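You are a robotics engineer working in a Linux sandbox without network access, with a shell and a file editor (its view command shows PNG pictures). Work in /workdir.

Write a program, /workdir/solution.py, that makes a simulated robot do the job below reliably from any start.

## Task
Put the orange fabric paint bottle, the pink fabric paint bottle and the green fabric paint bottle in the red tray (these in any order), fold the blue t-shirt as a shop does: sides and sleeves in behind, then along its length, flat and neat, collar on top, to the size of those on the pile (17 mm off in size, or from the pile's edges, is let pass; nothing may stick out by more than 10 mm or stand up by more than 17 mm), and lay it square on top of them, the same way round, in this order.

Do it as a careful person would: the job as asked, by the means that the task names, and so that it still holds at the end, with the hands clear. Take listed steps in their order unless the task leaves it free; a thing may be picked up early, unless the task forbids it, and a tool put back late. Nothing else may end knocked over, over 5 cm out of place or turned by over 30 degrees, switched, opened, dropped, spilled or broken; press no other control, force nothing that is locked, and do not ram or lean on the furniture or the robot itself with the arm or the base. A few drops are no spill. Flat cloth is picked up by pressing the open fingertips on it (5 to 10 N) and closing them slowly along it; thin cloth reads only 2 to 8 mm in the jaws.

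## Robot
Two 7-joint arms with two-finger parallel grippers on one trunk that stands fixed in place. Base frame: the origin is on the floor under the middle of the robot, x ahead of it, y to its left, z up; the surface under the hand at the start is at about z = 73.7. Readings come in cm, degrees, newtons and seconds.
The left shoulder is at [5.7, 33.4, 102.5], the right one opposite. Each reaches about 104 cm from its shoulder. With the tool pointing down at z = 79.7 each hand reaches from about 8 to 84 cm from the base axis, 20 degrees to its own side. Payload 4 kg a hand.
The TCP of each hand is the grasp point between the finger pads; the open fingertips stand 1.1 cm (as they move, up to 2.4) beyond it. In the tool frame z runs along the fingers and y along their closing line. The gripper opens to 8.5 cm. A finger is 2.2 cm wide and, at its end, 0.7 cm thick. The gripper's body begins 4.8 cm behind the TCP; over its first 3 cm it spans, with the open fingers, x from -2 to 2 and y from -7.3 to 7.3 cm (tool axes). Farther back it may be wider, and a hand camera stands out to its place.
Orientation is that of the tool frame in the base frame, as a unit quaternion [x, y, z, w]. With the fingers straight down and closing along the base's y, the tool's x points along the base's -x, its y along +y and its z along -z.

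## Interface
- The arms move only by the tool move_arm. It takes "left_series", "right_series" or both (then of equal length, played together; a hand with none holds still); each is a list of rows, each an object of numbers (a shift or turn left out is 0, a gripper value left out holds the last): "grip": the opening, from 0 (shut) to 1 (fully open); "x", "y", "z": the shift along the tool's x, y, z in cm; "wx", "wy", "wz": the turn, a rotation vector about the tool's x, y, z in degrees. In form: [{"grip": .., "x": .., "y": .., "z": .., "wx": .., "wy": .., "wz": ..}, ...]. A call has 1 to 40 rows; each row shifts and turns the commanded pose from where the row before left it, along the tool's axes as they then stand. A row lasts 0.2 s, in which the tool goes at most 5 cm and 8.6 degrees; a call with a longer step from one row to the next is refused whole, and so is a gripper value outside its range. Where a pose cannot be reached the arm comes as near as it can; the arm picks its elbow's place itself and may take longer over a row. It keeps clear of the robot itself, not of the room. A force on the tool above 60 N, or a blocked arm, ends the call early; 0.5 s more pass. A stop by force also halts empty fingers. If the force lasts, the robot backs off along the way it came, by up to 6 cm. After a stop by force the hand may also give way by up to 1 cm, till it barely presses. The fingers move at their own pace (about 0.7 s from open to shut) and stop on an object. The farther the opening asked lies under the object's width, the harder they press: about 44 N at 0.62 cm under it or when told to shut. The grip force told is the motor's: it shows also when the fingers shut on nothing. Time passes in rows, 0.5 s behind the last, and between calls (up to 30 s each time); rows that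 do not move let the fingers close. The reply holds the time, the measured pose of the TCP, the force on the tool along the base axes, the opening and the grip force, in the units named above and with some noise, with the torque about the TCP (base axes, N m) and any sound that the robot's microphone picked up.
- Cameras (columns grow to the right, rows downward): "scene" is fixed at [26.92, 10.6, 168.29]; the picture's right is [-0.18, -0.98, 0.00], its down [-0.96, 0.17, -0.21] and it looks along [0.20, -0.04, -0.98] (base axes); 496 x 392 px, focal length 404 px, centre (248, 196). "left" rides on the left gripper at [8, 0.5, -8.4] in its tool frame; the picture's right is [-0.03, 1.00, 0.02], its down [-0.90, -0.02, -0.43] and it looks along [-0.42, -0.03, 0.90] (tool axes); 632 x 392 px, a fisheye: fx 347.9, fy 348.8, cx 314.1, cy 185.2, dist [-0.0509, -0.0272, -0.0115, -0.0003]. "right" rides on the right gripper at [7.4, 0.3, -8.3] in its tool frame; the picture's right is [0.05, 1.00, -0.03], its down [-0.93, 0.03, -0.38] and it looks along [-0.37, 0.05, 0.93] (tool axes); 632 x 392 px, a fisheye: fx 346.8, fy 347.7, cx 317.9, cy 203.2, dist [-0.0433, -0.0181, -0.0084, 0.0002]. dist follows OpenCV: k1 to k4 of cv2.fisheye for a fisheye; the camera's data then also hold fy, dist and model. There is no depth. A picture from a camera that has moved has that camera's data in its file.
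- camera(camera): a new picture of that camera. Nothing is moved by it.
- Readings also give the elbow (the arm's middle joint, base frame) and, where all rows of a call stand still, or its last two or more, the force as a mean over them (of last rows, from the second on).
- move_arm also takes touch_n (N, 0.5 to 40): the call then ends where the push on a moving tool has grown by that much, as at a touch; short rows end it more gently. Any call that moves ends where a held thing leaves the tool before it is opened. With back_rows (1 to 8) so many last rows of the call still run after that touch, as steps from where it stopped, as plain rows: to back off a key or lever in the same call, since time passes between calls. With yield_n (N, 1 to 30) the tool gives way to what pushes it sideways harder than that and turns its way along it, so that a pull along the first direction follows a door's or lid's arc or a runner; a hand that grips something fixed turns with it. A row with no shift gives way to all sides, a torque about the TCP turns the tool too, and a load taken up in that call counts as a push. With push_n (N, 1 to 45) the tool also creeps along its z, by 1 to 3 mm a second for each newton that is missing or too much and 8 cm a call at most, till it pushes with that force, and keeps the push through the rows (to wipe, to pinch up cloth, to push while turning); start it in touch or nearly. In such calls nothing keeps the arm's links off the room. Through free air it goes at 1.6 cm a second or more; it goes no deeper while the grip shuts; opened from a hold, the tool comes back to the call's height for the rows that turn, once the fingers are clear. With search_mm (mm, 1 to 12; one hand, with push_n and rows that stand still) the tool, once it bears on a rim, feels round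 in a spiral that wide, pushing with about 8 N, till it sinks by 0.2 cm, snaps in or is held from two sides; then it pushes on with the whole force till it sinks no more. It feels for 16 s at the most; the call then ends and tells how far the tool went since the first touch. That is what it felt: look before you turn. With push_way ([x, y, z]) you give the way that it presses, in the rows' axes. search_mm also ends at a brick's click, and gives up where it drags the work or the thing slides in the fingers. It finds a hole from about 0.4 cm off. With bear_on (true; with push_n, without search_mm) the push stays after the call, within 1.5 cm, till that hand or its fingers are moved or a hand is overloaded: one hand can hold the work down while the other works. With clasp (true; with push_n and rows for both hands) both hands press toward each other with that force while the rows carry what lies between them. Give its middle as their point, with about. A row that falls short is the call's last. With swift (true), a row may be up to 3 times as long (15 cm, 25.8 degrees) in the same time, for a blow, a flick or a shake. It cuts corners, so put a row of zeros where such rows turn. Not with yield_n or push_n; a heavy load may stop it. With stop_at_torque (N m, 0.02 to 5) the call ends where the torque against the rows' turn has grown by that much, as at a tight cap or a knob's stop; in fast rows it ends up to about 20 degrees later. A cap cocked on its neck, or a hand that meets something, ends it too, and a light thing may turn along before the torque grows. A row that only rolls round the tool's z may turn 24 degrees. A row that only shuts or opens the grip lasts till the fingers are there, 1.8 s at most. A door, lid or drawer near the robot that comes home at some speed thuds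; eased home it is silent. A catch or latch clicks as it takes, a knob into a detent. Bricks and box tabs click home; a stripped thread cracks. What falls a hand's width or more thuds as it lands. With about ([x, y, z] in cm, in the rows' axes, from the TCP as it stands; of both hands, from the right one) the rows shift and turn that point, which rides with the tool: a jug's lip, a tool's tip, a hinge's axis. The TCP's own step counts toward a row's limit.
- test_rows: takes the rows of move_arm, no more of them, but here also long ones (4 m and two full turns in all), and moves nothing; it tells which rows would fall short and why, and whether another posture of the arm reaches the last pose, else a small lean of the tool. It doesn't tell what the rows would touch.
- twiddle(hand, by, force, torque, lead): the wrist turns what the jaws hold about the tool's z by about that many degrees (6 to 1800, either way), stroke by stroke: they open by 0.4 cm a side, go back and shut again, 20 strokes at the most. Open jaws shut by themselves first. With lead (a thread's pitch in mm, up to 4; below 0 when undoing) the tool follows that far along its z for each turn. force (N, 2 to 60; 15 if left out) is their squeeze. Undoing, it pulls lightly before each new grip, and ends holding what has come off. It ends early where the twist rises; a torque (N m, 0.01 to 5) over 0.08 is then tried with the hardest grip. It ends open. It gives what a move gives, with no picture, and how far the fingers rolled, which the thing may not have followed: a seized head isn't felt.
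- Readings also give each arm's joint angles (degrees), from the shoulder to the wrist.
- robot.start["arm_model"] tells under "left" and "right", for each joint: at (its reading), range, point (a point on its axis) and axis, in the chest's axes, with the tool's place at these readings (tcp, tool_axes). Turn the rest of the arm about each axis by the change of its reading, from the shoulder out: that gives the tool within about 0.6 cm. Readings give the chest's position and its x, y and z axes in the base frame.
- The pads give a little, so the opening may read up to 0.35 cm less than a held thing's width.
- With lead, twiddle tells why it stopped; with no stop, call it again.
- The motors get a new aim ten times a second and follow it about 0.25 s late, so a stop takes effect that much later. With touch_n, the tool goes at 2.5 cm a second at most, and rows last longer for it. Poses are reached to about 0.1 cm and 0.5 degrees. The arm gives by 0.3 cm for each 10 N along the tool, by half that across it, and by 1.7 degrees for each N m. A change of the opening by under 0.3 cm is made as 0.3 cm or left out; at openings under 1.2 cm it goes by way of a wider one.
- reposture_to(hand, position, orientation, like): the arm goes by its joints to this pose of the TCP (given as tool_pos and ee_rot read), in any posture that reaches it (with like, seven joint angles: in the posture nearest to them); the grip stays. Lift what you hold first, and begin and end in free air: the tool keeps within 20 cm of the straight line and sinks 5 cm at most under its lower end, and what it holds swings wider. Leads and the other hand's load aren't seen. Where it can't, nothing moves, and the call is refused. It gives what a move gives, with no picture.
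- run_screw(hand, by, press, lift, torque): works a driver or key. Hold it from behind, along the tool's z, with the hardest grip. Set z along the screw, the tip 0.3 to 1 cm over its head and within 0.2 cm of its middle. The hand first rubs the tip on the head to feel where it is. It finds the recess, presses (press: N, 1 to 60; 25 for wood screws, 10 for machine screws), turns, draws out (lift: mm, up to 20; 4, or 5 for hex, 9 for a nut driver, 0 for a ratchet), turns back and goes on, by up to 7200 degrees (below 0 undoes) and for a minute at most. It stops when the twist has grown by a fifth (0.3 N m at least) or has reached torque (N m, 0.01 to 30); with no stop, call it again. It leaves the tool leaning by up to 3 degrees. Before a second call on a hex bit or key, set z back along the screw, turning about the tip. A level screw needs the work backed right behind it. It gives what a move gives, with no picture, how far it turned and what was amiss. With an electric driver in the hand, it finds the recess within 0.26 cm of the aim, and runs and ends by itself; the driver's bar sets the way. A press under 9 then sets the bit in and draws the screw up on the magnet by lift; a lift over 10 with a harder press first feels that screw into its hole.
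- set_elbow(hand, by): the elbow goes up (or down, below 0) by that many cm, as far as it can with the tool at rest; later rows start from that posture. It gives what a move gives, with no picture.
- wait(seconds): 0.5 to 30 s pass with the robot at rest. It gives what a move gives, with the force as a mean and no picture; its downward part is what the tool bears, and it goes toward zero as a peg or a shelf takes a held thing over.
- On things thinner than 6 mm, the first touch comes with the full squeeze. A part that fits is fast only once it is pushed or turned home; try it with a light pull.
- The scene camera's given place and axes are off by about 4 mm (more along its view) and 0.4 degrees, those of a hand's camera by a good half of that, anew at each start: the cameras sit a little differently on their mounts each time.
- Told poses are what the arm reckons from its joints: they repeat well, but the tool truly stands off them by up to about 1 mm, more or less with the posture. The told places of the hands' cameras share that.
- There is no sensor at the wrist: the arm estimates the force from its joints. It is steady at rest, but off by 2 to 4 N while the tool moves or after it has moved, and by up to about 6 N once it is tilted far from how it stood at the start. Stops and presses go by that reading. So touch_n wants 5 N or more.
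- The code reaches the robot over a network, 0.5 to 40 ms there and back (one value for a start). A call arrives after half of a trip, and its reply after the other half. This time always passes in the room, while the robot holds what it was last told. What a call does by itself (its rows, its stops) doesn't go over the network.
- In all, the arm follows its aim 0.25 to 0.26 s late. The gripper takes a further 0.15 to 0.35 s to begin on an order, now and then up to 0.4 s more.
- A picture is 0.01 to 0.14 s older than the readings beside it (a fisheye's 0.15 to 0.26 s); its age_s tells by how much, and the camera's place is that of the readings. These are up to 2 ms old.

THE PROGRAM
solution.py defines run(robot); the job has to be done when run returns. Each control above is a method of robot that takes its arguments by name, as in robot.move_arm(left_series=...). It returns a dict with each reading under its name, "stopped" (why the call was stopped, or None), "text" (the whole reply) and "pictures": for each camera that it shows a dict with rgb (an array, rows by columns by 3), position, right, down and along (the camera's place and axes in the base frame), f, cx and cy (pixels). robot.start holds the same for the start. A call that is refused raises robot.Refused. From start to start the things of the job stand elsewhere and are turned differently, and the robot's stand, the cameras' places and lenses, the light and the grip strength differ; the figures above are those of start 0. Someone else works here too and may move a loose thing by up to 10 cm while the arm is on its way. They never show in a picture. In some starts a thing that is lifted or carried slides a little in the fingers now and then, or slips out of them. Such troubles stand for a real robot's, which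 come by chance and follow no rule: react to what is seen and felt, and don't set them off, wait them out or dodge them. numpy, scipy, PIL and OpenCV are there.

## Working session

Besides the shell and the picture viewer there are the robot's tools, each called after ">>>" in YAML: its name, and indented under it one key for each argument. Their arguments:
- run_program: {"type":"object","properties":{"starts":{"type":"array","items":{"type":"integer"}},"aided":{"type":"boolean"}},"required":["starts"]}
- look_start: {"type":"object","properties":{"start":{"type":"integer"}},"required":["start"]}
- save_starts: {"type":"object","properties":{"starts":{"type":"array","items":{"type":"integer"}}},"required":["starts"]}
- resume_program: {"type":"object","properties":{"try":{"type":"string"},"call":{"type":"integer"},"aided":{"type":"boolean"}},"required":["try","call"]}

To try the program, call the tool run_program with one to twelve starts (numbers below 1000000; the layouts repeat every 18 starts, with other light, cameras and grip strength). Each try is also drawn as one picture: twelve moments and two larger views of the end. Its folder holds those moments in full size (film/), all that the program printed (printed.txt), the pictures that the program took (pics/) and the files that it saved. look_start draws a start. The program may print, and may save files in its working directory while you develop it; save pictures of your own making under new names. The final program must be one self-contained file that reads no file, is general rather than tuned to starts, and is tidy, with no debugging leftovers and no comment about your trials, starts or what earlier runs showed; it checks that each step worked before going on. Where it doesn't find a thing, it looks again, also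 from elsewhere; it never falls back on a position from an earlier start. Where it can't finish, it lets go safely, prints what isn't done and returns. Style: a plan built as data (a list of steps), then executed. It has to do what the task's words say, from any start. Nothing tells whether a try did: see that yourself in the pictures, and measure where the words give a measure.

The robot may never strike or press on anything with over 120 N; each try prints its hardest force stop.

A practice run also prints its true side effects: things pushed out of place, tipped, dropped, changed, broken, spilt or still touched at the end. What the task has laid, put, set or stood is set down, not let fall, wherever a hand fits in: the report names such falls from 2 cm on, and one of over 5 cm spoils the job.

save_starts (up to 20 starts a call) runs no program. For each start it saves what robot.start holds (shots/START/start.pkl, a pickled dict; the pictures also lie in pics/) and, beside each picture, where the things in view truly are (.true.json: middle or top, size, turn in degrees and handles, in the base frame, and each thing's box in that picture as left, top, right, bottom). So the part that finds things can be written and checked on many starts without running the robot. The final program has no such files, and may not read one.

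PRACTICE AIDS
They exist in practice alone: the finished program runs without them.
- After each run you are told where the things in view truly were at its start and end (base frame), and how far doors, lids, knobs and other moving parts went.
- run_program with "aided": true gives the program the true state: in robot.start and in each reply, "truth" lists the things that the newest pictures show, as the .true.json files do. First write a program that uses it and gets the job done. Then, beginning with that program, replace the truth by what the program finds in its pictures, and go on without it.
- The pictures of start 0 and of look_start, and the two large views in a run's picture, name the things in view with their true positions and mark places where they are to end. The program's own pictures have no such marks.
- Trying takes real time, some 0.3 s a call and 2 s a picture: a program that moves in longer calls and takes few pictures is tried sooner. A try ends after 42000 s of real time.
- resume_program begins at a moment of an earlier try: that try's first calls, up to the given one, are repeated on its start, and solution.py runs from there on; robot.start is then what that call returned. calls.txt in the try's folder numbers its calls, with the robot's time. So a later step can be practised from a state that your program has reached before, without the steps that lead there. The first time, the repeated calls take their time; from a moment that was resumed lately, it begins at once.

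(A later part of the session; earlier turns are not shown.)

View /workdir/v/all0.png

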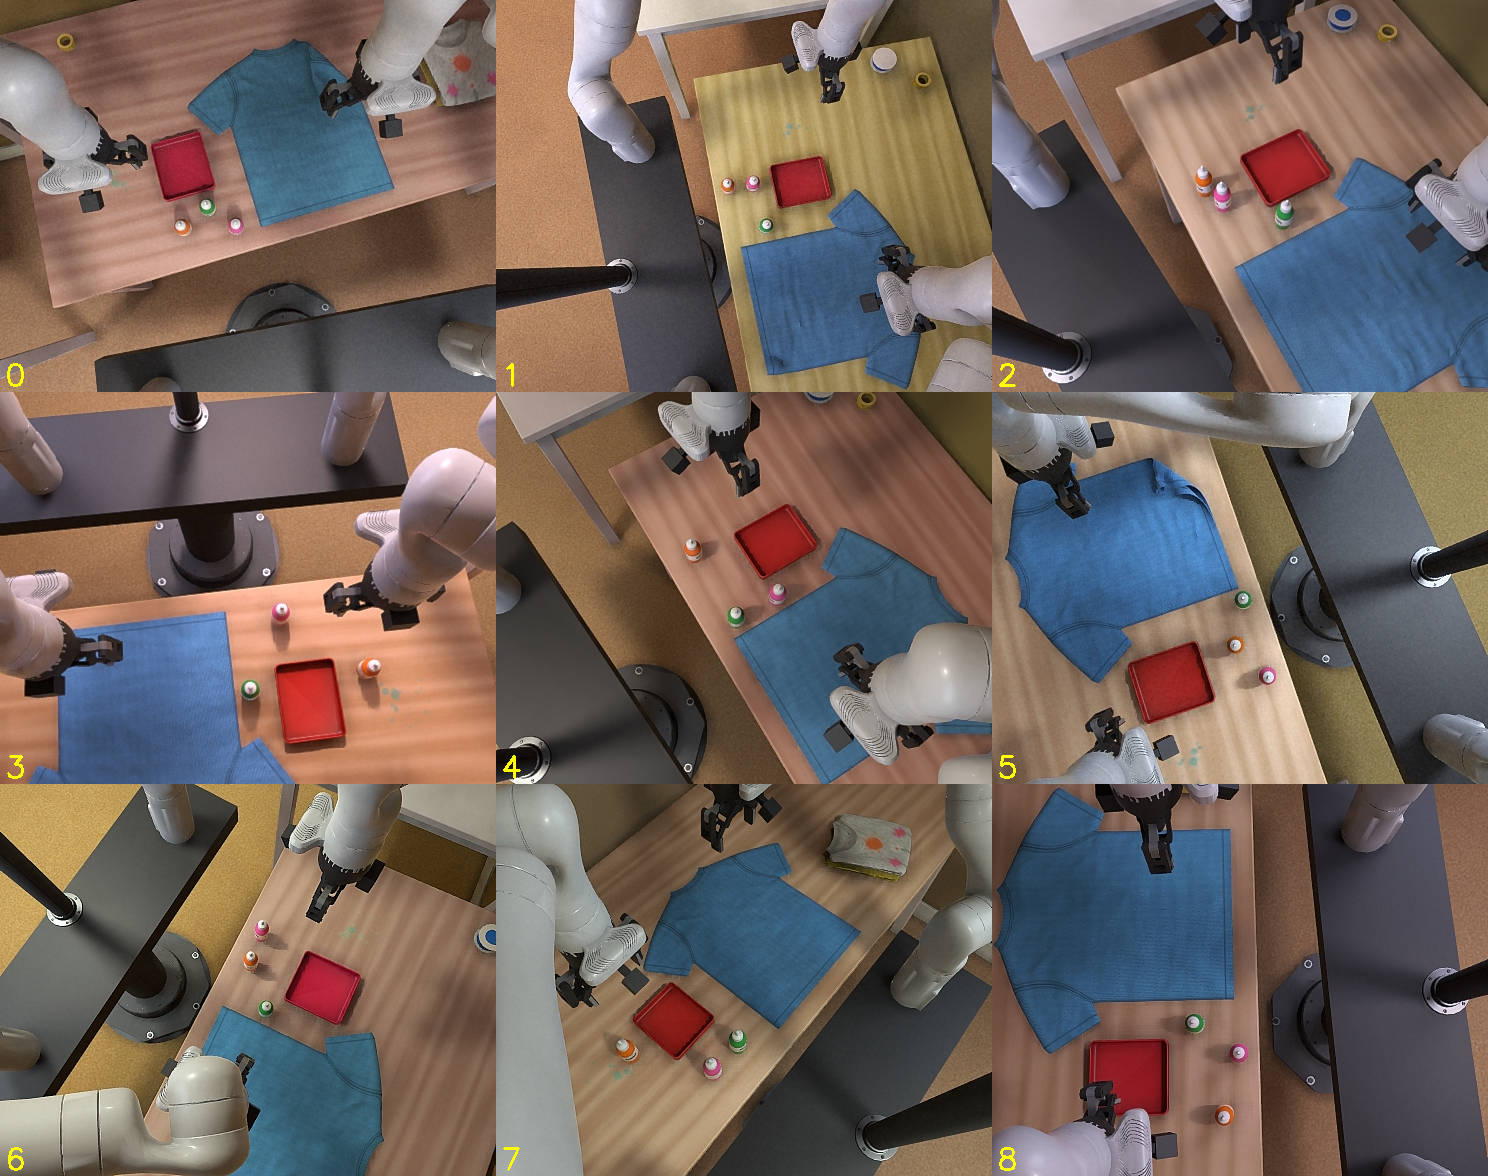

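View /workdir/v/all1.png

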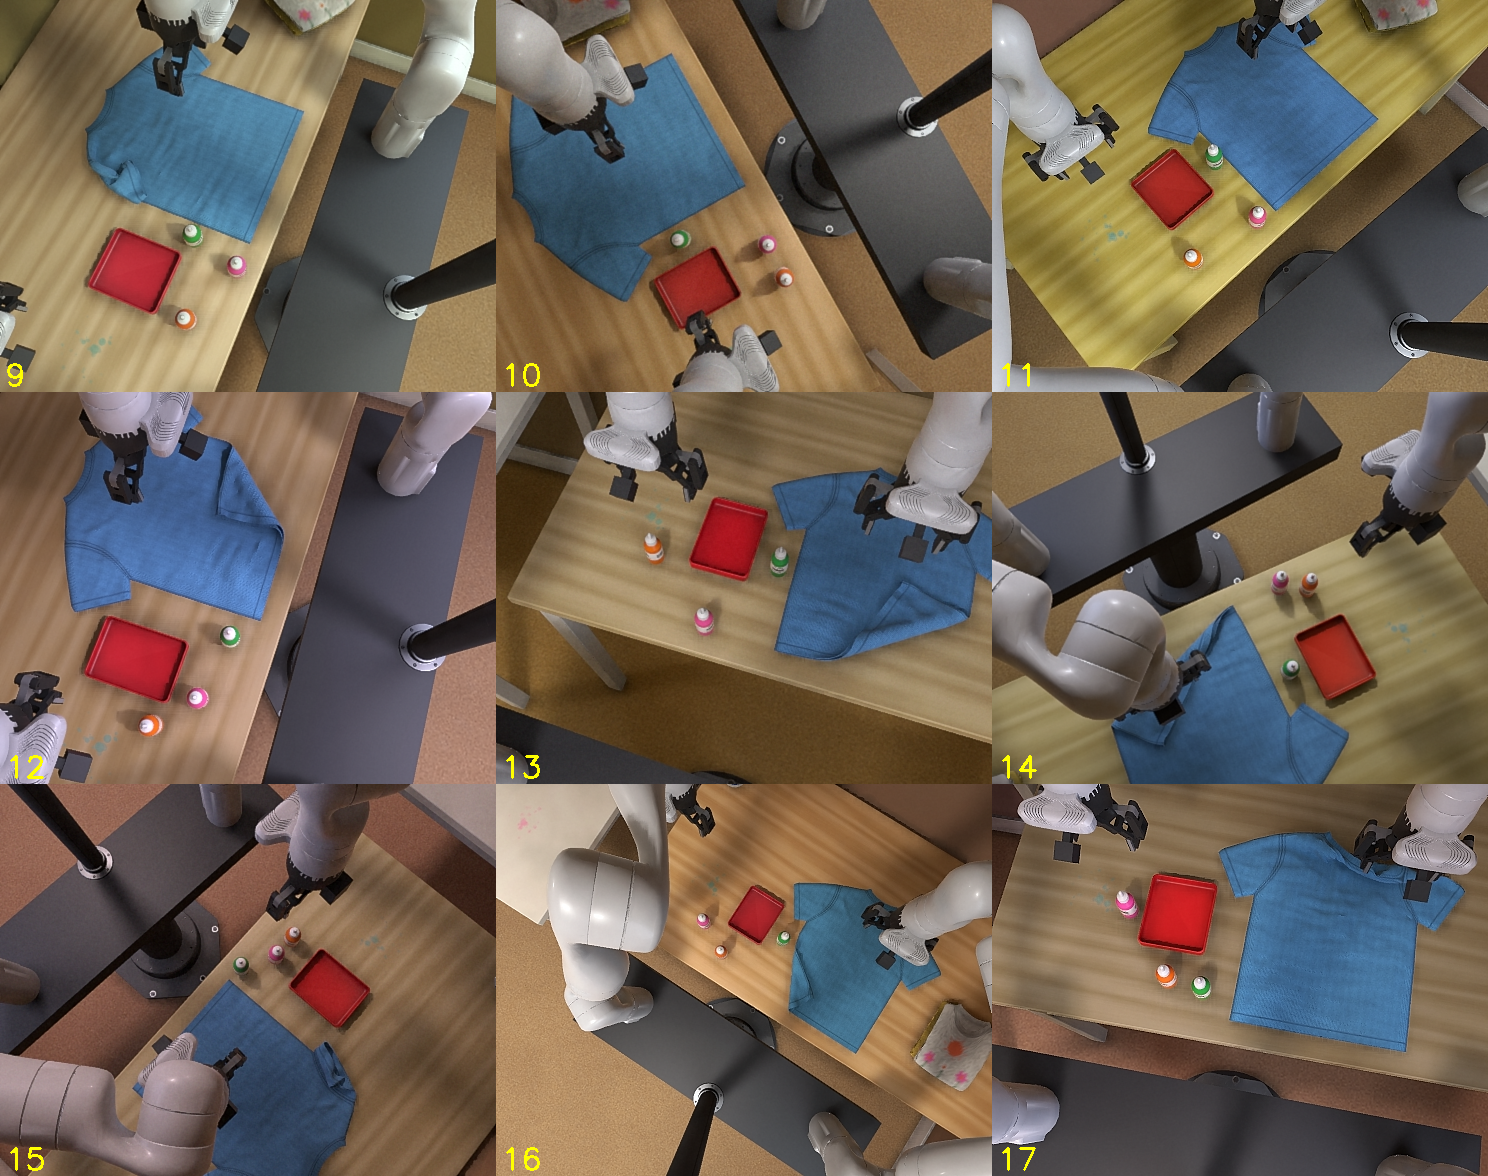

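```bash
cd /workdir; python3 -c "
import pickle, numpy as np, cv2
from PIL import Image
for g in range(2):
  ims=[]
  for s in range(9*g,9*g+9):
    d=pickle.load(open(f'shots/{s}/start.pkl','rb'))
    im=np.array(d['pictures']['right']['rgb']).astype(np.uint8).copy()
    cv2.putText(im,str(s),(5,385),0,1,(255,255,0),2)
    ims.append(im)
  Image.fromarray(np.vstack([np.hstack(ims[i*3:i*3+3]) for i in range(3)])).save(f'v/all{g}.png')
for s in range(18):
    d=pickle.load(open(f'shots/{s}/start.pkl','rb'))
    print(s,d['left_tool_pos'],d['left_ee_rot'],d['right_tool_pos'],d['right_ee_rot'],d['chest position'],d['pictures']['scene']['position'],d['right_joint angles'],d['left_joint angles'])
"; python3 -c "
import json,glob
for s in range(12,18):
    seen=set()
    print('---',s)
    for f in sorted(glob.glob(f'/workdir/shots/{s}/pics/*.true.json')):
        for t in json.load(open(f))['things']:
            t.pop('box',None)
            k=json.dumps(t)
            if k not in seen and 'shirt' in k:
                seen.add(k); print(k.replace('\"',''))
" ; python3 -c "import mujoco; print(mujoco.__version__)"; which gcc g++ cc clang
```

```text
0 [49.8, 29.96, 101.99] [0.001, 1.0, 0.0, -0.001] [52.63, -13.55, 103.29] [0.0, 1.0, 0.0, 0.0] [0.0, -0.02, 102.48] [ 26.92  10.6  168.29] [1.8, 32.4, -37.5, 71.3, 19.2, 82.4, 142.6] [-37.5, 36.4, -72.0, 86.3, 34.6, 82.5, 144.4]
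1 [52.1, 29.16, 97.54] [-0.002, 1.0, -0.002, -0.002] [51.93, -15.84, 101.45] [-0.001, 1.0, 0.0, -0.001] [-0.0, -0.0, 102.49] [ 26.13  -4.86 171.08] [-2.5, 31.4, -39.1, 77.1, 19.6, 78.3, 143.7] [-18.4, 28.9, -35.6, 87.6, 17.3, 69.3, 159.9]
2 [44.31, 12.36, 108.93] [0.001, 1.0, 0.0, 0.0] [49.69, -22.04, 103.16] [0.0, 1.0, 0.001, 0.001] [0.0, 0.0, 102.47] [ 14.31 -25.79 164.52] [-23.1, 32.7, -62.9, 82.8, 29.1, 81.9, 140.0] [7.4, 19.5, -30.5, 77.6, 9.8, 85.5, 142.9]
3 [48.36, 25.02, 101.95] [-0.001, 1.0, 0.0, 0.001] [51.7, -16.67, 101.93] [0.0, 1.0, 0.0, 0.0] [-0.01, 0.01, 102.47] [ 62.67   5.53 167.5 ] [-3.7, 30.5, -39.2, 77.6, 19.1, 78.5, 144.6] [-31.8, 35.0, -71.8, 88.0, 33.5, 81.3, 137.8]
4 [52.58, 13.78, 102.0] [0.0, 1.0, 0.001, -0.001] [47.1, -27.16, 101.27] [0.001, 1.0, 0.001, 0.001] [-0.01, -0.01, 102.49] [ 30.46 -19.36 165.64] [-38.5, 39.2, -81.6, 91.8, 39.1, 83.2, 133.8] [2.7, 32.0, -34.5, 73.5, 17.8, 79.9, 143.8]
5 [59.68, 8.02, 98.15] [0.0, 1.0, 0.0, -0.001] [52.39, -34.47, 100.14] [0.0, 1.0, 0.0, 0.0] [0.01, 0.0, 102.48] [ 36.64  -2.28 170.87] [37.2, 33.6, 65.5, 86.9, -30.8, 79.3, -149.6] [10.6, 46.1, -34.7, 55.6, 24.3, 84.5, 141.2]
6 [50.04, 21.27, 104.69] [0.0, 1.0, -0.001, 0.001] [51.87, -16.16, 97.56] [0.0, 1.0, 0.0, 0.0] [-0.02, -0.0, 102.49] [ 53.28 -11.4  167.42] [-3.4, 33.1, -39.1, 82.3, 21.2, 72.1, 142.3] [-12.0, 25.8, -42.1, 80.0, 17.2, 80.5, 149.9]
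7 [43.57, 14.61, 106.61] [0.0, 1.0, 0.0, 0.0] [49.97, -21.43, 105.02] [0.001, 1.0, 0.0, 0.001] [-0.01, -0.01, 102.49] [ 10.44  23.37 165.9 ] [-20.8, 31.5, -60.7, 79.4, 27.3, 84.5, 141.3] [-1.5, 19.1, -38.7, 84.2, 11.9, 81.0, 142.5]
8 [51.17, 18.39, 101.11] [0.0, 1.0, 0.0, 0.0] [41.46, -19.89, 108.54] [0.0, 1.0, 0.0, 0.0] [0.0, 0.01, 102.49] [ 33.96   9.65 170.79] [-27.0, 18.8, -64.5, 87.7, 17.0, 84.1, 141.9] [-7.9, 30.1, -42.2, 81.0, 20.3, 76.6, 144.9]
9 [54.12, 31.66, 99.76] [0.0, 1.0, 0.0, 0.0] [43.53, -14.83, 108.53] [0.0, 1.0, 0.0, 0.0] [-0.01, -0.01, 102.48] [ 20.49  22.71 171.86] [-2.3, 18.5, -39.7, 81.4, 11.8, 84.2, 142.9] [-20.8, 30.2, -36.4, 81.4, 18.1, 74.3, 163.3]
10 [50.88, 19.12, 97.3] [0.0, 1.0, 0.0, 0.001] [50.28, -20.58, 100.53] [0.0, 1.0, 0.0, 0.0] [-0.01, 0.01, 102.48] [ 38.6    3.68 169.21] [-12.9, 29.2, -45.3, 84.5, 21.1, 75.0, 145.8] [-8.5, 31.1, -40.8, 86.6, 21.1, 70.0, 144.6]
11 [55.85, 28.5, 97.27] [0.0, 1.0, 0.0, 0.0] [53.27, -10.76, 98.07] [0.0, 1.0, 0.001, 0.0] [-0.0, -0.01, 102.47] [ 19.02  24.76 165.27] [6.8, 35.9, -33.2, 74.4, 19.3, 75.3, 140.2] [-22.7, 38.1, -50.0, 79.9, 29.3, 75.4, 151.5]
12 [45.27, 30.11, 106.45] [0.0, 1.0, 0.0, 0.001] [45.37, -7.49, 104.21] [0.0, 1.0, 0.001, 0.0] [0.01, -0.01, 102.5] [ 22.48  20.16 168.63] [21.4, 23.6, -17.5, 78.5, 7.0, 78.9, 141.1] [130.6, -44.4, 78.1, 91.4, 43.7, 97.2, 129.8]
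13 [50.77, 19.41, 100.78] [0.0, 1.0, 0.0, 0.001] [52.0, -15.69, 103.52] [0.0, 1.0, 0.0, 0.0] [0.01, 0.02, 102.47] [ 11.18  -6.6  165.63] [-4.3, 32.0, -43.8, 74.0, 21.7, 82.4, 142.1] [-15.4, 33.2, -54.5, 82.6, 27.1, 77.9, 139.8]
14 [48.47, 24.55, 102.32] [0.0, 1.0, 0.0, 0.001] [51.55, -17.16, 98.83] [0.0, 1.0, 0.0, 0.0] [0.0, 0.02, 102.48] [ 62.58 -10.89 165.99] [-8.2, 33.5, -46.0, 82.1, 24.3, 74.6, 140.5] [-18.2, 23.8, -43.0, 87.6, 16.6, 75.1, 153.3]
15 [41.39, 19.92, 108.25] [0.0, 1.0, 0.0, -0.001] [53.16, -11.7, 100.98] [0.0, 1.0, 0.0, 0.001] [-0.01, -0.01, 102.49] [ 52.09  -2.51 168.58] [6.5, 33.6, -32.0, 72.0, 17.4, 79.0, 142.6] [-8.3, 11.9, -35.4, 88.7, 6.9, 81.6, 152.5]
16 [50.94, 40.7, 99.49] [0.0, 1.0, 0.0, 0.0] [53.34, -10.53, 100.74] [0.0, 1.0, 0.0, 0.001] [-0.0, -0.0, 102.47] [ 24.67   7.84 172.43] [7.1, 35.1, -33.8, 70.7, 19.0, 79.6, 140.6] [25.6, 29.2, 55.6, 89.1, -24.7, 74.8, -146.8]
17 [48.62, 24.27, 98.8] [0.0, 1.0, 0.0, 0.0] [50.53, -19.96, 100.34] [0.0, 1.0, 0.0, 0.0] [0.0, -0.01, 102.46] [ 13.44  -3.25 165.45] [-14.6, 31.7, -50.8, 83.9, 24.8, 76.2, 142.1] [-24.6, 30.6, -56.3, 91.3, 26.3, 72.4, 143.9]
--- 12
{name: blue t-shirt, centre: [47.9, -13.1, 74.7], corners: [[24.8, 3.7, 74.6], [56.8, -39.9, 74.7], [62.0, -32.8, 74.6], [58.8, 12.0, 74.7]], top_z: 77.8, own_corners: [[38.5, -13.8, 76.1], [24.8, 3.7, 74.6], [59.8, 11.2, 74.6], [57.8, -39.2, 74.6]], lies_open: 0.97, neck: [67.6, -14.3, 74.5]}
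--- 13
{name: blue t-shirt, centre: [65.1, -17.8, 74.1], corners: [[40.6, -2.9, 74.2], [75.7, -43.8, 74.1], [86.4, -22.9, 73.9], [73.9, 8.0, 74.0]], top_z: 76.8, own_corners: [[60.5, -21.5, 75.8], [40.6, -2.9, 74.2], [75.0, 7.3, 74.0], [76.7, -43.1, 74.0]], lies_open: 0.94, neck: [84.6, -17.6, 73.9]}
--- 14
{name: blue t-shirt, centre: [61.3, -16.7, 74.9], corners: [[39.0, 1.1, 75.7], [68.2, -43.8, 74.8], [81.6, -24.4, 74.7], [73.3, 7.9, 74.8]], top_z: 77.0, own_corners: [[56.8, -24.6, 76.4], [39.0, 1.1, 75.7], [74.3, 7.1, 74.7], [69.3, -43.1, 74.8]], lies_open: 0.93, neck: [80.5, -18.9, 74.7]}
--- 15
{name: blue t-shirt, centre: [63.5, -10.3, 75.1], corners: [[38.9, 4.2, 74.9], [42.2, -29.0, 74.9], [77.6, -33.9, 75.0], [78.2, 6.7, 76.1]], top_z: 77.9, own_corners: [[42.2, -29.0, 74.9], [38.9, 4.2, 74.9], [73.1, 6.9, 76.1], [77.6, -33.9, 75.0]], lies_open: 1.0, neck: [83.5, -7.8, 74.9]}
--- 16
{name: blue t-shirt, centre: [52.0, -12.5, 73.6], corners: [[28.7, -5.5, 73.9], [62.9, -38.0, 73.7], [73.9, -17.2, 73.5], [61.7, 13.9, 73.7]], top_z: 75.7, own_corners: [[29.0, -29.3, 73.5], [35.1, -9.1, 75.7], [62.7, 13.2, 73.6], [63.9, -37.2, 73.7]], lies_open: 1.0, neck: [72.1, -11.8, 73.5]}
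--- 17
{name: blue t-shirt, centre: [51.6, -15.1, 73.5], corners: [[28.7, 1.5, 73.3], [28.8, -31.8, 73.3], [63.9, -39.4, 73.8], [63.8, 9.5, 73.4]], top_z: 76.9, own_corners: [[28.8, -31.8, 73.3], [28.7, 1.5, 73.3], [63.8, 9.5, 73.4], [63.9, -39.4, 73.8]], lies_open: 0.98, neck: [66.8, -15.9, 74.9]}
3.10.0which: no gcc in (/usr/local/sbin:/usr/local/bin:/usr/sbin:/usr/bin:/sbin:/bin)
which: no g++ in (/usr/local/sbin:/usr/local/bin:/usr/sbin:/usr/bin:/sbin:/bin)
which: no cc in (/usr/local/sbin:/usr/local/bin:/usr/sbin:/usr/bin:/sbin:/bin)
which: no clang in (/usr/local/sbin:/usr/local/bin:/usr/sbin:/usr/bin:/sbin:/bin)
```

View /workdir/v/all0.png

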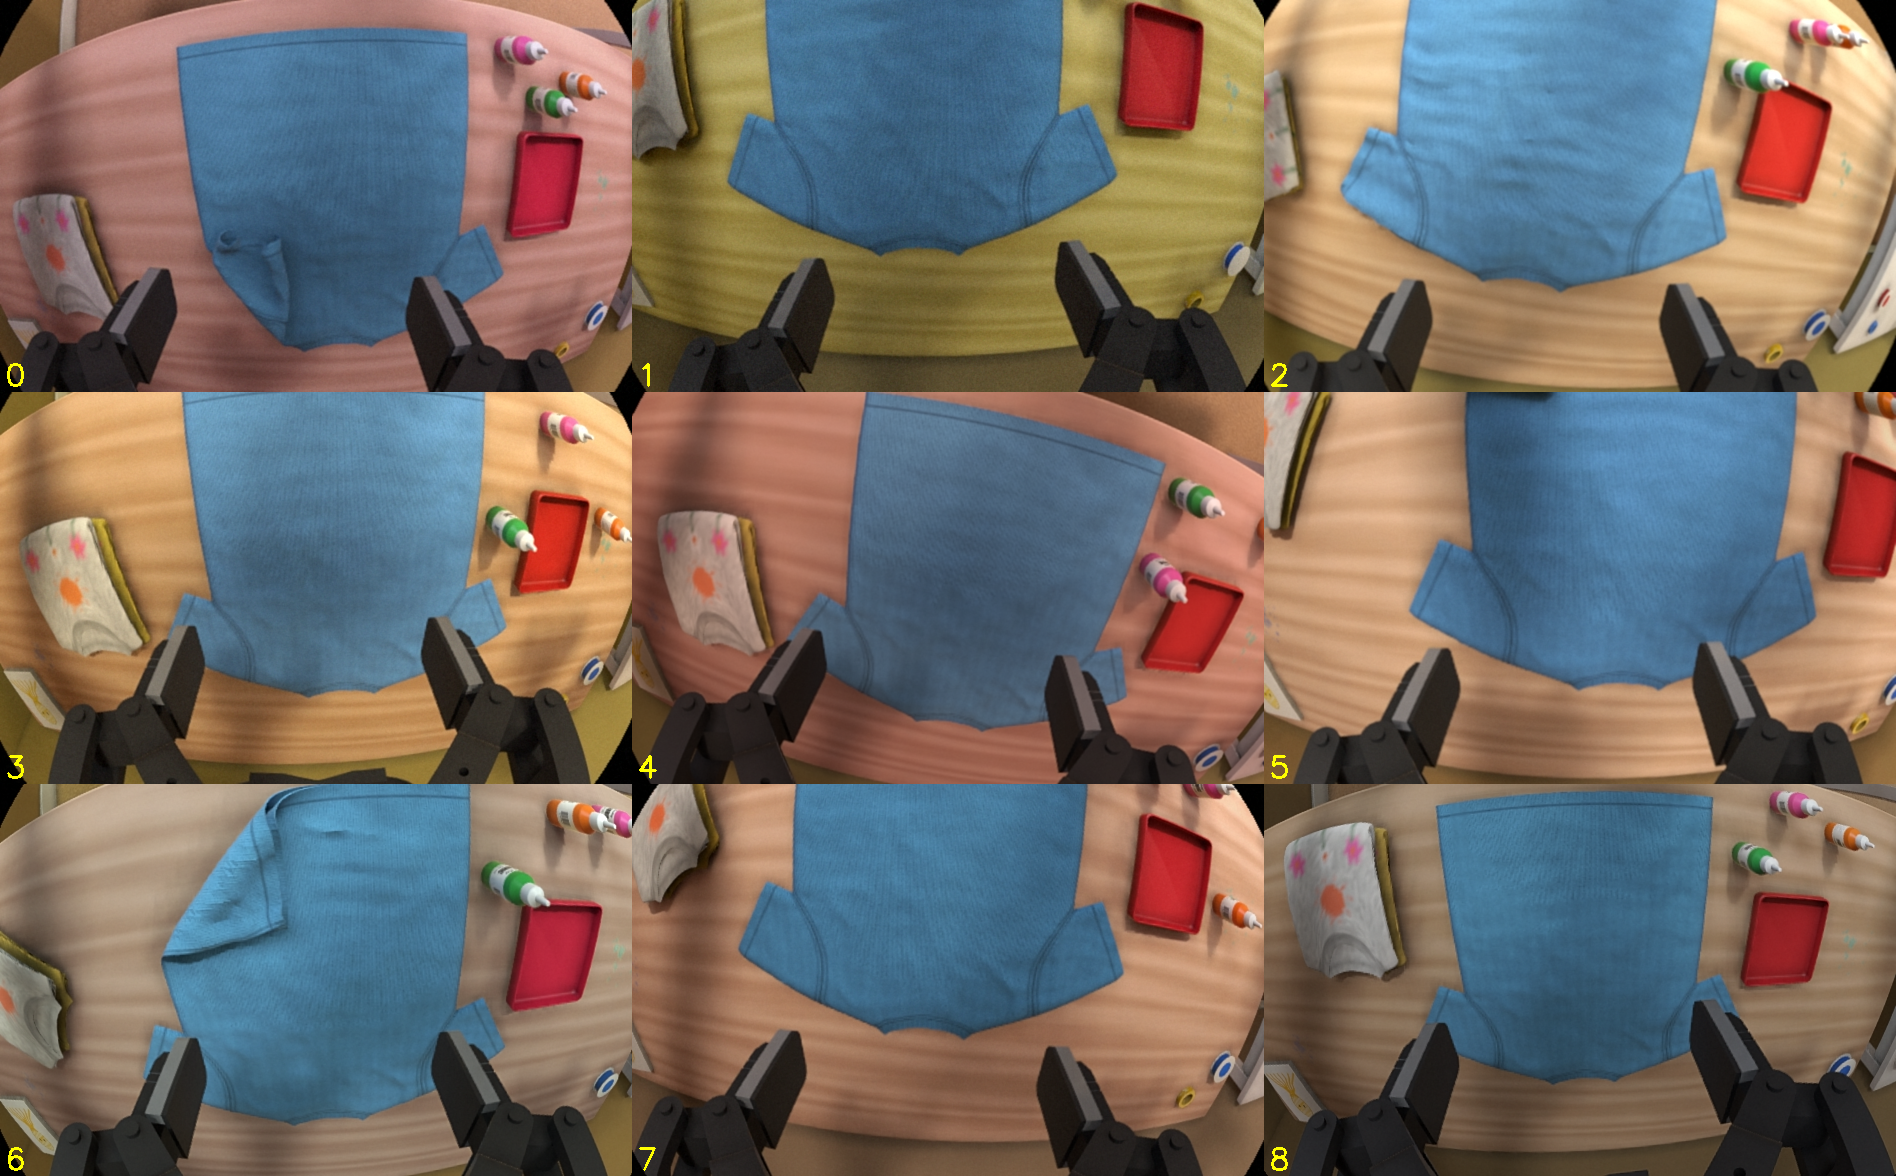

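View /workdir/v/all1.png

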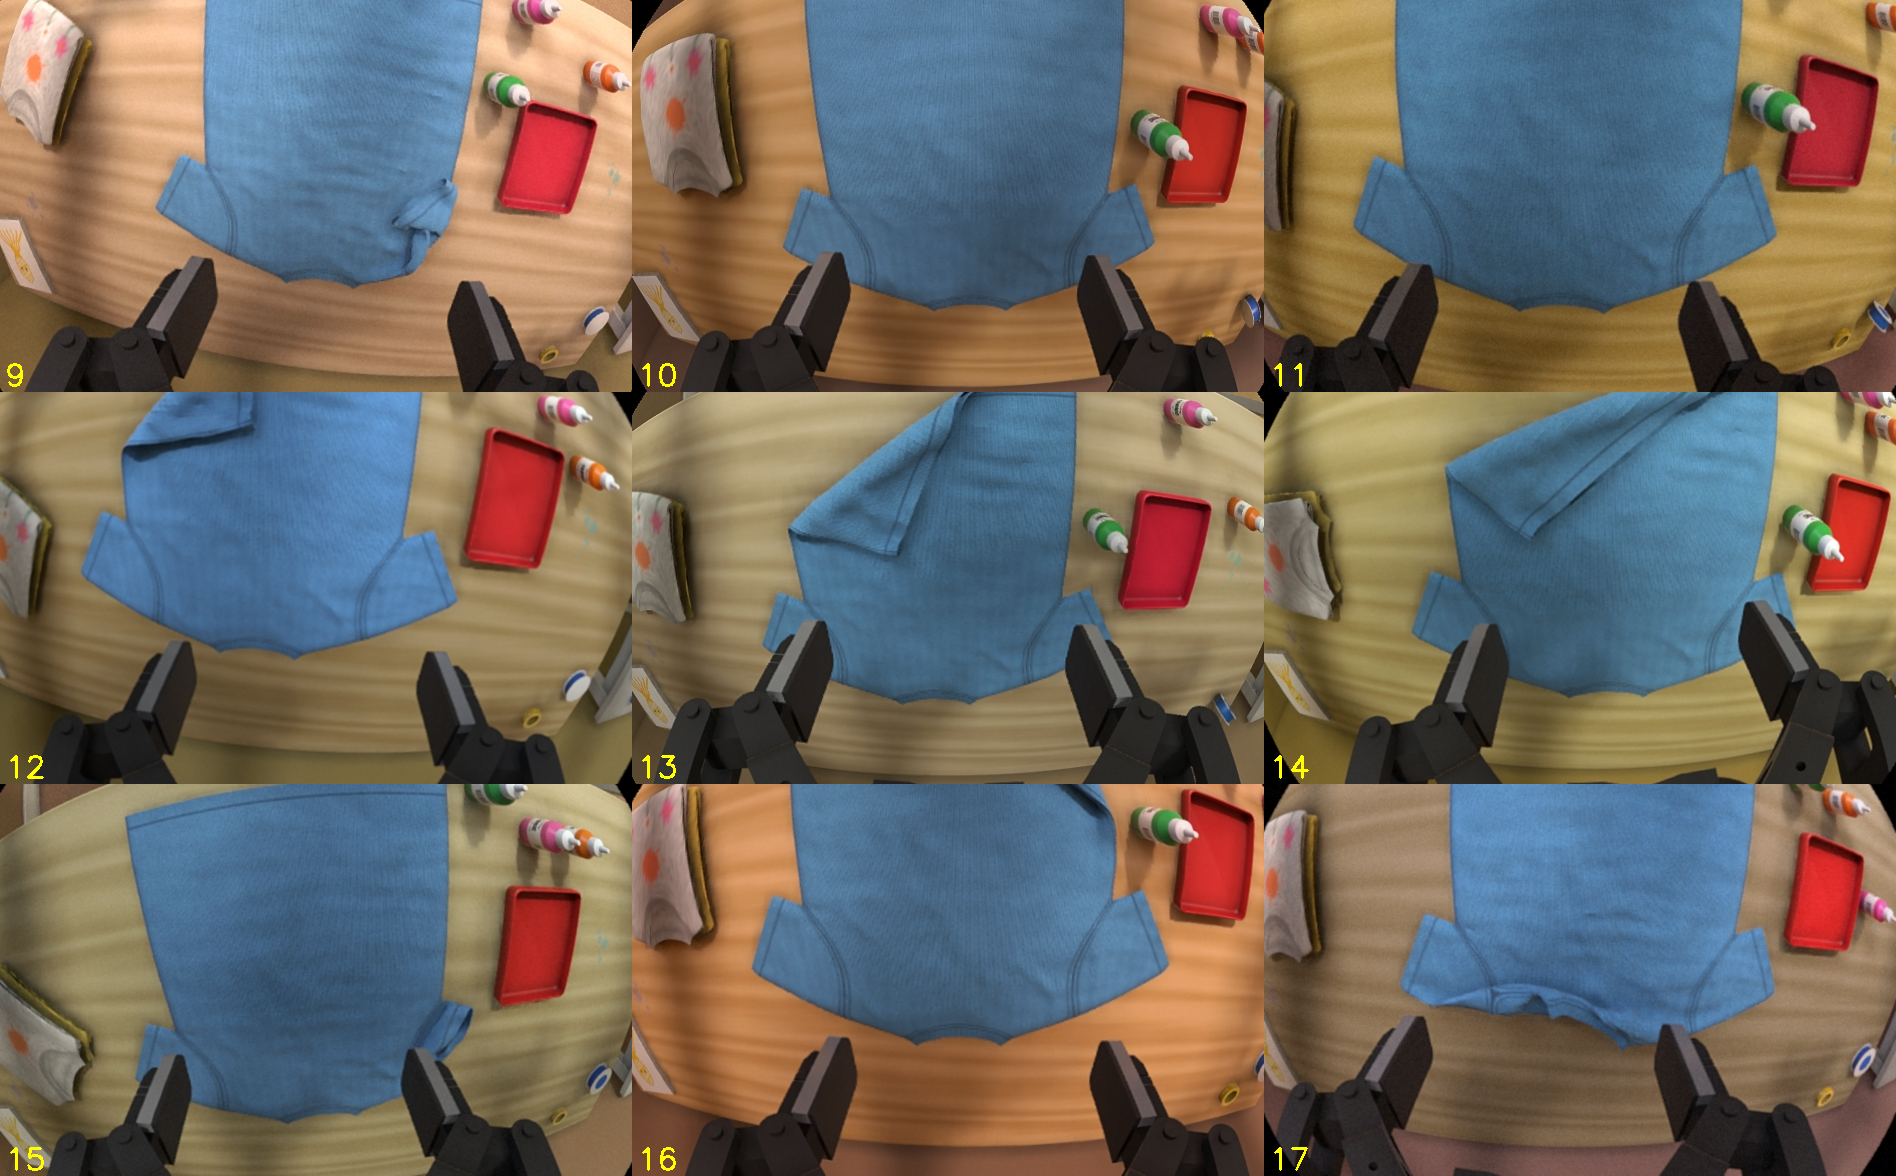

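>>> look_start:
  start: 3

```text
time: 0.0
left_tool_pos: [48.36, 25.02, 101.95]
left_ee_rot: [-0.001, 1.0, 0.0, 0.001]
left_force: [0.0, 0.0, 0.0]
left_ft_torque: [0.0, 0.0, 0.0]
left_opening: 8.51
left_grasp_force: 0.1
left_joint angles: [-31.8, 35.0, -71.8, 88.0, 33.5, 81.3, 137.8]
left_elbow: [25.6, 46.29, 137.3]
right_tool_pos: [51.7, -16.67, 101.93]
right_ee_rot: [0.0, 1.0, 0.0, 0.0]
right_force: [0.0, 0.0, 0.0]
right_ft_torque: [0.0, 0.0, 0.0]
right_opening: 8.51
right_grasp_force: 0.0
right_joint angles: [-3.7, 30.5, -39.2, 77.6, 19.1, 78.5, 144.6]
right_elbow: [26.9, -34.99, 138.89]
chest position: [-0.01, 0.01, 102.47]
chest axes: [[1.0, -0.0005, 0.0], [0.0005, 1.0, 0.0], [0.0, 0.0, 1.0]]
pictures: runs/002_start3/pics/000_scene.png, runs/002_start3/pics/000_right.png, runs/002_start3/pics/000_left.png
```

```bash
mkdir -p /workdir/src; cd /workdir; cat > src/motion.py <<'EOF'
import time
import numpy as np
import cv2
from scipy import ndimage, optimize
from scipy.spatial.transform import Rotation, Slerp

HANDS = ("left", "right")
UP = np.array([0.0, 0.0, 1.0])
STRAIGHT_DOWN = Rotation.from_quat([0, 1, 0, 0])


def unit(v):
    v = np.asarray(v, float)
    return v / np.linalg.norm(v)


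def at(xy, z):
    return np.array([xy[0], xy[1], z], float)


def pointing_down(yaw=0.0, lean=0.0, toward=(1.0, 0.0)):
    """Tool orientation: turned by yaw, with the fingertips leaning toward a level direction."""
    axis = np.cross(unit(at(toward, 0)), UP)
    return Rotation.from_rotvec(axis * lean, degrees=True) * Rotation.from_euler("z", yaw, degrees=True) * STRAIGHT_DOWN


class Arms:
    def __init__(self, robot):
        self.robot = robot
        self.now = robot.start
        self.aim = {}
        for h in HANDS:
            self.sync(h)

    def sync(self, h):
        self.aim[h] = (self.pos(h), Rotation.from_quat(self.now[h + "_ee_rot"]))

    def pos(self, h):
        return np.array(self.now[h + "_tool_pos"], float)

    def force(self, h):
        return np.array(self.now[h + "_force"], float)

    def rows(self, h, poses):
        p0, r0 = self.aim[h]
        out = []
        for p, r, g in poses:
            d = r0.inv().apply(p - p0)
            w = (r0.inv() * r).as_rotvec(degrees=True)
            row = dict(zip(("x", "y", "z", "wx", "wy", "wz"), map(float, [*d, *w])))
            if g is not None:
                row["grip"] = float(g)
            out.append(row)
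            p0, r0 = p, r
        return out

    def play(self, tracks, **kw):
        n = max(len(t) for t in tracks.values())
        for i in range(0, n, 40):
            part = {h: t[i:i + 40] for h, t in tracks.items()}
            t0 = time.time(); s0 = self.now["time"]
            self.now = self.robot.move_arm(**{h + "_series": self.rows(h, t) for h, t in part.items()}, **kw)
            for h, t in part.items():
                self.aim[h] = t[-1][:2]
                print(" t %.1f real %.0f" % (self.now["time"], time.time() - t0), h, "aim", t[-1][0].round(2), "at", self.pos(h), "F", self.force(h), "open", self.now[h + "_opening"], self.now[h + "_grasp_force"], self.now["stopped"])
            if self.now["stopped"] or "push_n" in kw:
                for h in part:
                    self.sync(h)
            if self.now["stopped"]:
                break
        return self.now

    def go(self, goals, step=4.5, turn=8.0, min_rows=1, **kw):
        """goals: hand -> list of (pos, rot, grip) waypoints, equally many."""
        tracks = {h: [] for h in goals}
        last = {h: self.aim[h] for h in goals}
        for k in range(len(next(iter(goals.values())))):
            n = min_rows
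            for h, g in goals.items():
                p, r, _ = g[k]
                n = max(n, int(np.ceil(np.linalg.norm(np.array(p) - last[h][0]) / step)), int(np.ceil(np.degrees((last[h][1].inv() * r).magnitude()) / turn)))
            for h, g in goals.items():
                p, r, grip = g[k]
                p = np.array(p, float)
                sl = Slerp([0, 1], Rotation.concatenate([last[h][1], r]))
                tracks[h] += [(last[h][0] + (p - last[h][0]) * s, sl(s), grip) for s in np.arange(1, n + 1) / n]
                last[h] = (p, r)
        return self.play(tracks, **kw)
EOF
cat > src/probe1.py <<'EOF'

import pickle
def run(robot):
    A = Arms(robot)
    print(robot.start.get("truth"))
    shots = []
    def snap(c):
        t0=time.time()
        r = robot.camera(camera=c); shots.append(r); print("pic", c, time.time()-t0, list(r.keys()))
    r = A.go({"right": [([66, -50, 95], pointing_down(0, 22, (-1, 0)), 1)]})
    print(r["text"]); print(list(r["pictures"]))
    snap("right")
    A.go({"right": [([62, -22, 95], pointing_down(0), 0.4), ([48, -22, 78], pointing_down(0), 0.4)]})
    r = A.go({"right": [([48, -22, 73], pointing_down(0), None)]}, step=0.3, touch_n=6)
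    print(r["text"])
    p, q = A.aim["right"]
    r = A.play({"right": [(p, q, g) for g in np.linspace(0.4, 0, 10)]}, push_n=7)
    print(r["text"])
    snap("right")
    r = A.go({"right": [(p + [0, 0, 8], q, None)]}, step=2)
    snap("right"); snap("left"); snap("scene")
    print(shots[-1].get("truth"))
    pickle.dump(shots, open("shots.pkl", "wb"))
EOF
cat src/motion.py src/probe1.py > solution.py
```

```text
(no output)
```

>>> run_program:
  starts: [3]
  aided: true

```text
start 3: the program ran to its end; ended at 14 s after 10 calls; force stops 0; side effects: painted tee is still touched; picture: runs/003_start3/film.png
truly, at the start (base frame, cm): fabric paint bottle middle [54.9, 29.5, 78.6], turned 158.0 degrees; red tray top [59.3, 17.8, 74.3], turned -89.0 degrees; fabric paint bottle middle [42.8, 14.3, 78.6], turned -98.0 degrees; fabric paint bottle middle [56.4, 7.0, 78.6], turned -99.0 degrees; blue t-shirt middle [63.8, -12.6, 74.1], its own corners (two of the hem, then the upper outer ends) [[40.8, -29.6, 74.1], [40.4, 3.7, 74.1], [74.9, 12.8, 74.2], [75.6, -37.7, 74.2]], the middle of its top edge [84.0, -12.3, 74.1], 100% lying open; bottle tray middle [59.3, 17.8, 75.1], turned -89.0 degrees; folded white t-shirt middle [64.4, -50.1, 76.9]; folded yellow t-shirt middle [64.9, -49.4, 74.9]
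truly, at the end (base frame, cm): fabric paint bottle middle [54.9, 29.5, 78.6], turned 158.0 degrees; red tray top [59.3, 17.8, 74.3], turned -89.0 degrees; fabric paint bottle middle [42.8, 14.3, 78.6], turned -98.0 degrees; fabric paint bottle middle [56.4, 7.0, 78.6], turned -99.0 degrees; blue t-shirt middle [62.1, -12.7, 75.1], its own corners (two of the hem, then the upper outer ends) [[38.9, -21.1, 74.1], [38.6, -1.5, 74.4], [72.5, 11.9, 74.1], [71.6, -36.8, 74.1]], the middle of its top edge [82.5, -12.8, 74.1], 91% lying open; bottle tray middle [59.3, 17.8, 75.1], turned -89.0 degrees; folded white t-shirt middle [64.4, -50.1, 76.9]; folded yellow t-shirt middle [64.9, -49.4, 74.9]
001, 1.0, 0.0, 0.001]
left_force: [-0.2, 0.9, 0.7]
left_mean force: [-0.21, 0.84, 0.67]
left_ft_torque: [-0.08, -0.05, 0.01]
left_opening: 8.51
left_grasp_force: 0.1
left_joint angles: [-31.8, 35.0, -71.8, 88.0, 33.5, 81.3, 137.8]
left_elbow: [25.6, 46.29, 137.3]
right_tool_pos: [46.82, -15.8, 76.6]
right_ee_rot: [0.002, 0.999, 0.0, 0.039]
right_force: [0.2, 1.8, 6.4]
right_mean force: [-0.24, 1.46, 6.88]
right_ft_torque: [-0.3, 0.03, 0.0]
right_opening: 0.36
right_grasp_force: 26.1
right_joint angles: [-11.4, 56.5, -57.5, 110.0, 68.2, 51.6, 97.2]
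right_elbow: [39.91, -40.68, 126.19]
right joints allow a turn about the tool's z of: [360.0, -80.0]
chest position: [-0.02, 0.01, 102.47]
chest axes: [[1.0, 0.0, 0.0001], [0.0, 1.0, 0.0], [-0.0001, 0.0, 1.0]]
pic right 1.7269349098205566 ['stopped', 'text', 'taken', 'truth', 'pictures']
 t 14.0 real 35 right aim [ 46.8  -15.77  84.5 ] at [ 46.76 -15.79  84.2 ] F [0.1 1.  0. ] open 0.36 25.6 None
pic right 1.947007656097412 ['stopped', 'text', 'taken', 'truth', 'pictures']
pic left 2.074166774749756 ['stopped', 'text', 'taken', 'truth', 'pictures']
pic scene 1.7786033153533936 ['stopped', 'text', 'taken', 'truth', 'pictures']
[{'name': 'fabric paint bottle', 'centre': [54.9, 29.5, 78.6], 'size': [3.4, 3.4, 9.5], 'yaw': 158.0, 'tilt': 0, 'foot_top_z': [73.9, 83.4]}, {'name': 'red tray', 'top': [59.3, 17.8, 74.3], 'size': [10.5, 13.6], 'yaw': -89.0}, {'name': 'fabric paint bottle', 'centre': [42.8, 14.3, 78.6], 'size': [3.4, 3.4, 9.5], 'yaw': -98.0, 'tilt': 0, 'foot_top_z': [73.9, 83.4]}, {'name': 'fabric paint bottle', 'centre': [56.4, 7.0, 78.6], 'size': [3.4, 3.4, 9.5], 'yaw': -99.0, 'tilt': 0, 'foot_top_z': [73.9, 83.4]}, {'name': 'blue t-shirt', 'centre': [62.1, -12.7, 75.1], 'corners': [[38.6, -1.5, 74.4], [70.5, -37.4, 74.2], [84.0, -18.3, 74.1], [71.5, 12.6, 74.2]], 'top_z': 82.9, 'own_corners': [[38.9, -21.1, 74.1], [38.6, -1.5, 74.4], [72.5, 11.9, 74.1], [71.6, -36.8, 74.1]], 'lies_open': 0.91, 'neck': [82.5, -12.8, 74.1]}, {'name': 'bottle tray', 'centre': [59.3, 17.8, 75.1], 'size': [11.5, 14.5, 2.3], 'yaw': -89.0, 'tilt': 0, 'foot_top_z': [73.9, 76.2]}, {'name': 'folded white t-shirt', 'centre': [64.4, -50.1, 76.9], 'corners': [[52.4, -44.6, 76.8], [53.9, -58.4, 76.8], [74.2, -58.4, 77.4], [72.2, -40.0, 77.6]], 'top_z': 78.0}, {'name': 'folded yellow t-shirt',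 'centre': [64.9, -49.4, 74.9], 'corners': [[53.4, -43.4, 75.1], [54.2, -57.2, 75.0], [74.2, -58.1, 75.5], [73.0, -39.8, 75.6]], 'top_z': 75.9}]
```

```bash
cd /workdir/runs/003_start3; ls . pics film; grep -v "^left\|^chest\|^\[{" printed.txt | cut -c1-220; cat calls.txt | cut -c1-200
```

```text
.:
calls.txt
film
film.png
pics
printed.txt
shots.pkl
solution.py

film:
00_0s.png
01_0s.png
02_6s.png
03_6s.png
04_6s.png
05_13s.png
06_13s.png
07_14s.png
08_14s.png
09_14s.png
10_14s.png
11_14s.png

pics:
000_left.json
000_left.png
000_right.json
000_right.png
000_scene.json
000_scene.png
002_right.json
002_right.png
008_right.json
008_right.png
010_right.json
010_right.png
011_left.json
011_left.png
012_scene.json
012_scene.png
 t 3.1 real 2 right aim [ 66. -50.  95.] at [ 63.27 -43.77  96.24] F [-3.1  1.4  2. ] open 8.51 0.0 None
time: 3.1
right_tool_pos: [63.27, -43.77, 96.24]
right_ee_rot: [0.0, 0.988, -0.001, -0.153]
right_force: [-3.1, 1.4, 2.0]
right_ft_torque: [-0.15, -0.56, -0.07]
right_opening: 8.51
right_grasp_force: 0.0
right_joint angles: [-19.3, 66.3, -62.3, 26.6, 53.9, 117.3, 175.2]
right_elbow: [41.89, -46.51, 119.89]
right hand out of reach, approached as far as the arm can: row 8 (row 8: joint 6, 7 at its end (1 is at the shoulder); short by 2.8 cm and 2.0 degrees)
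right joints allow a turn about the tool's z of: [360.0, 0.0]
[]
pic right 0.9006140232086182 ['stopped', 'text', 'taken', 'truth', 'pictures']
 t 6.2 real 2 right aim [ 48. -22.  78.] at [ 46.63 -15.75  77.93] F [-1.5  1.  -0.5] open 3.44 0.2 None
 t 8.3 real 20 right aim [ 48. -22.  73.] at [ 46.8  -15.77  76.5 ] F [-0.7  1.4  1.4] open 3.44 0.4 stopped in row 8 (right hand): the force on the tool changed by as much as was asked; the commanded pose now lies on th
time: 8.3
right_tool_pos: [46.8, -15.77, 76.5]
right_ee_rot: [0.002, 0.999, 0.0, 0.036]
right_force: [-0.7, 1.4, 1.4]
right_ft_torque: [-0.22, -0.06, -0.02]
right_opening: 3.44
right_grasp_force: 0.4
right_joint angles: [-11.3, 56.8, -57.6, 109.6, 67.7, 52.1, 97.7]
right_elbow: [40.09, -40.71, 126.01]
right joints allow a turn about the tool's z of: [360.0, -80.0]
stopped in row 8 (right hand): the force on the tool changed by as much as was asked; the commanded pose now lies on the row's line, as far along as the tool got
 t 12.6 real 58 right aim [ 46.8  -15.77  76.5 ] at [ 46.82 -15.8   76.6 ] F [0.2 1.8 6.4] open 0.36 26.1 None
time: 12.6
right_tool_pos: [46.82, -15.8, 76.6]
right_ee_rot: [0.002, 0.999, 0.0, 0.039]
right_force: [0.2, 1.8, 6.4]
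right_mean force: [-0.24, 1.46, 6.88]
right_ft_torque: [-0.3, 0.03, 0.0]
right_opening: 0.36
right_grasp_force: 26.1
right_joint angles: [-11.4, 56.5, -57.5, 110.0, 68.2, 51.6, 97.2]
right_elbow: [39.91, -40.68, 126.19]
right joints allow a turn about the tool's z of: [360.0, -80.0]
pic right 1.7269349098205566 ['stopped', 'text', 'taken', 'truth', 'pictures']
 t 14.0 real 35 right aim [ 46.8  -15.77  84.5 ] at [ 46.76 -15.79  84.2 ] F [0.1 1.  0. ] open 0.36 25.6 None
pic right 1.947007656097412 ['stopped', 'text', 'taken', 'truth', 'pictures']
pic left 2.074166774749756 ['stopped', 'text', 'taken', 'truth', 'pictures']
pic scene 1.7786033153533936 ['stopped', 'text', 'taken', 'truth', 'pictures']
1 3.1 s move_arm
2 3.1 s camera
3 6.2 s move_arm
4 8.3 s move_arm
5 12.6 s move_arm
6 12.7 s camera
7 14.0 s move_arm
8 14.0 s camera
9 14.1 s camera
10 14.1 s camera
```

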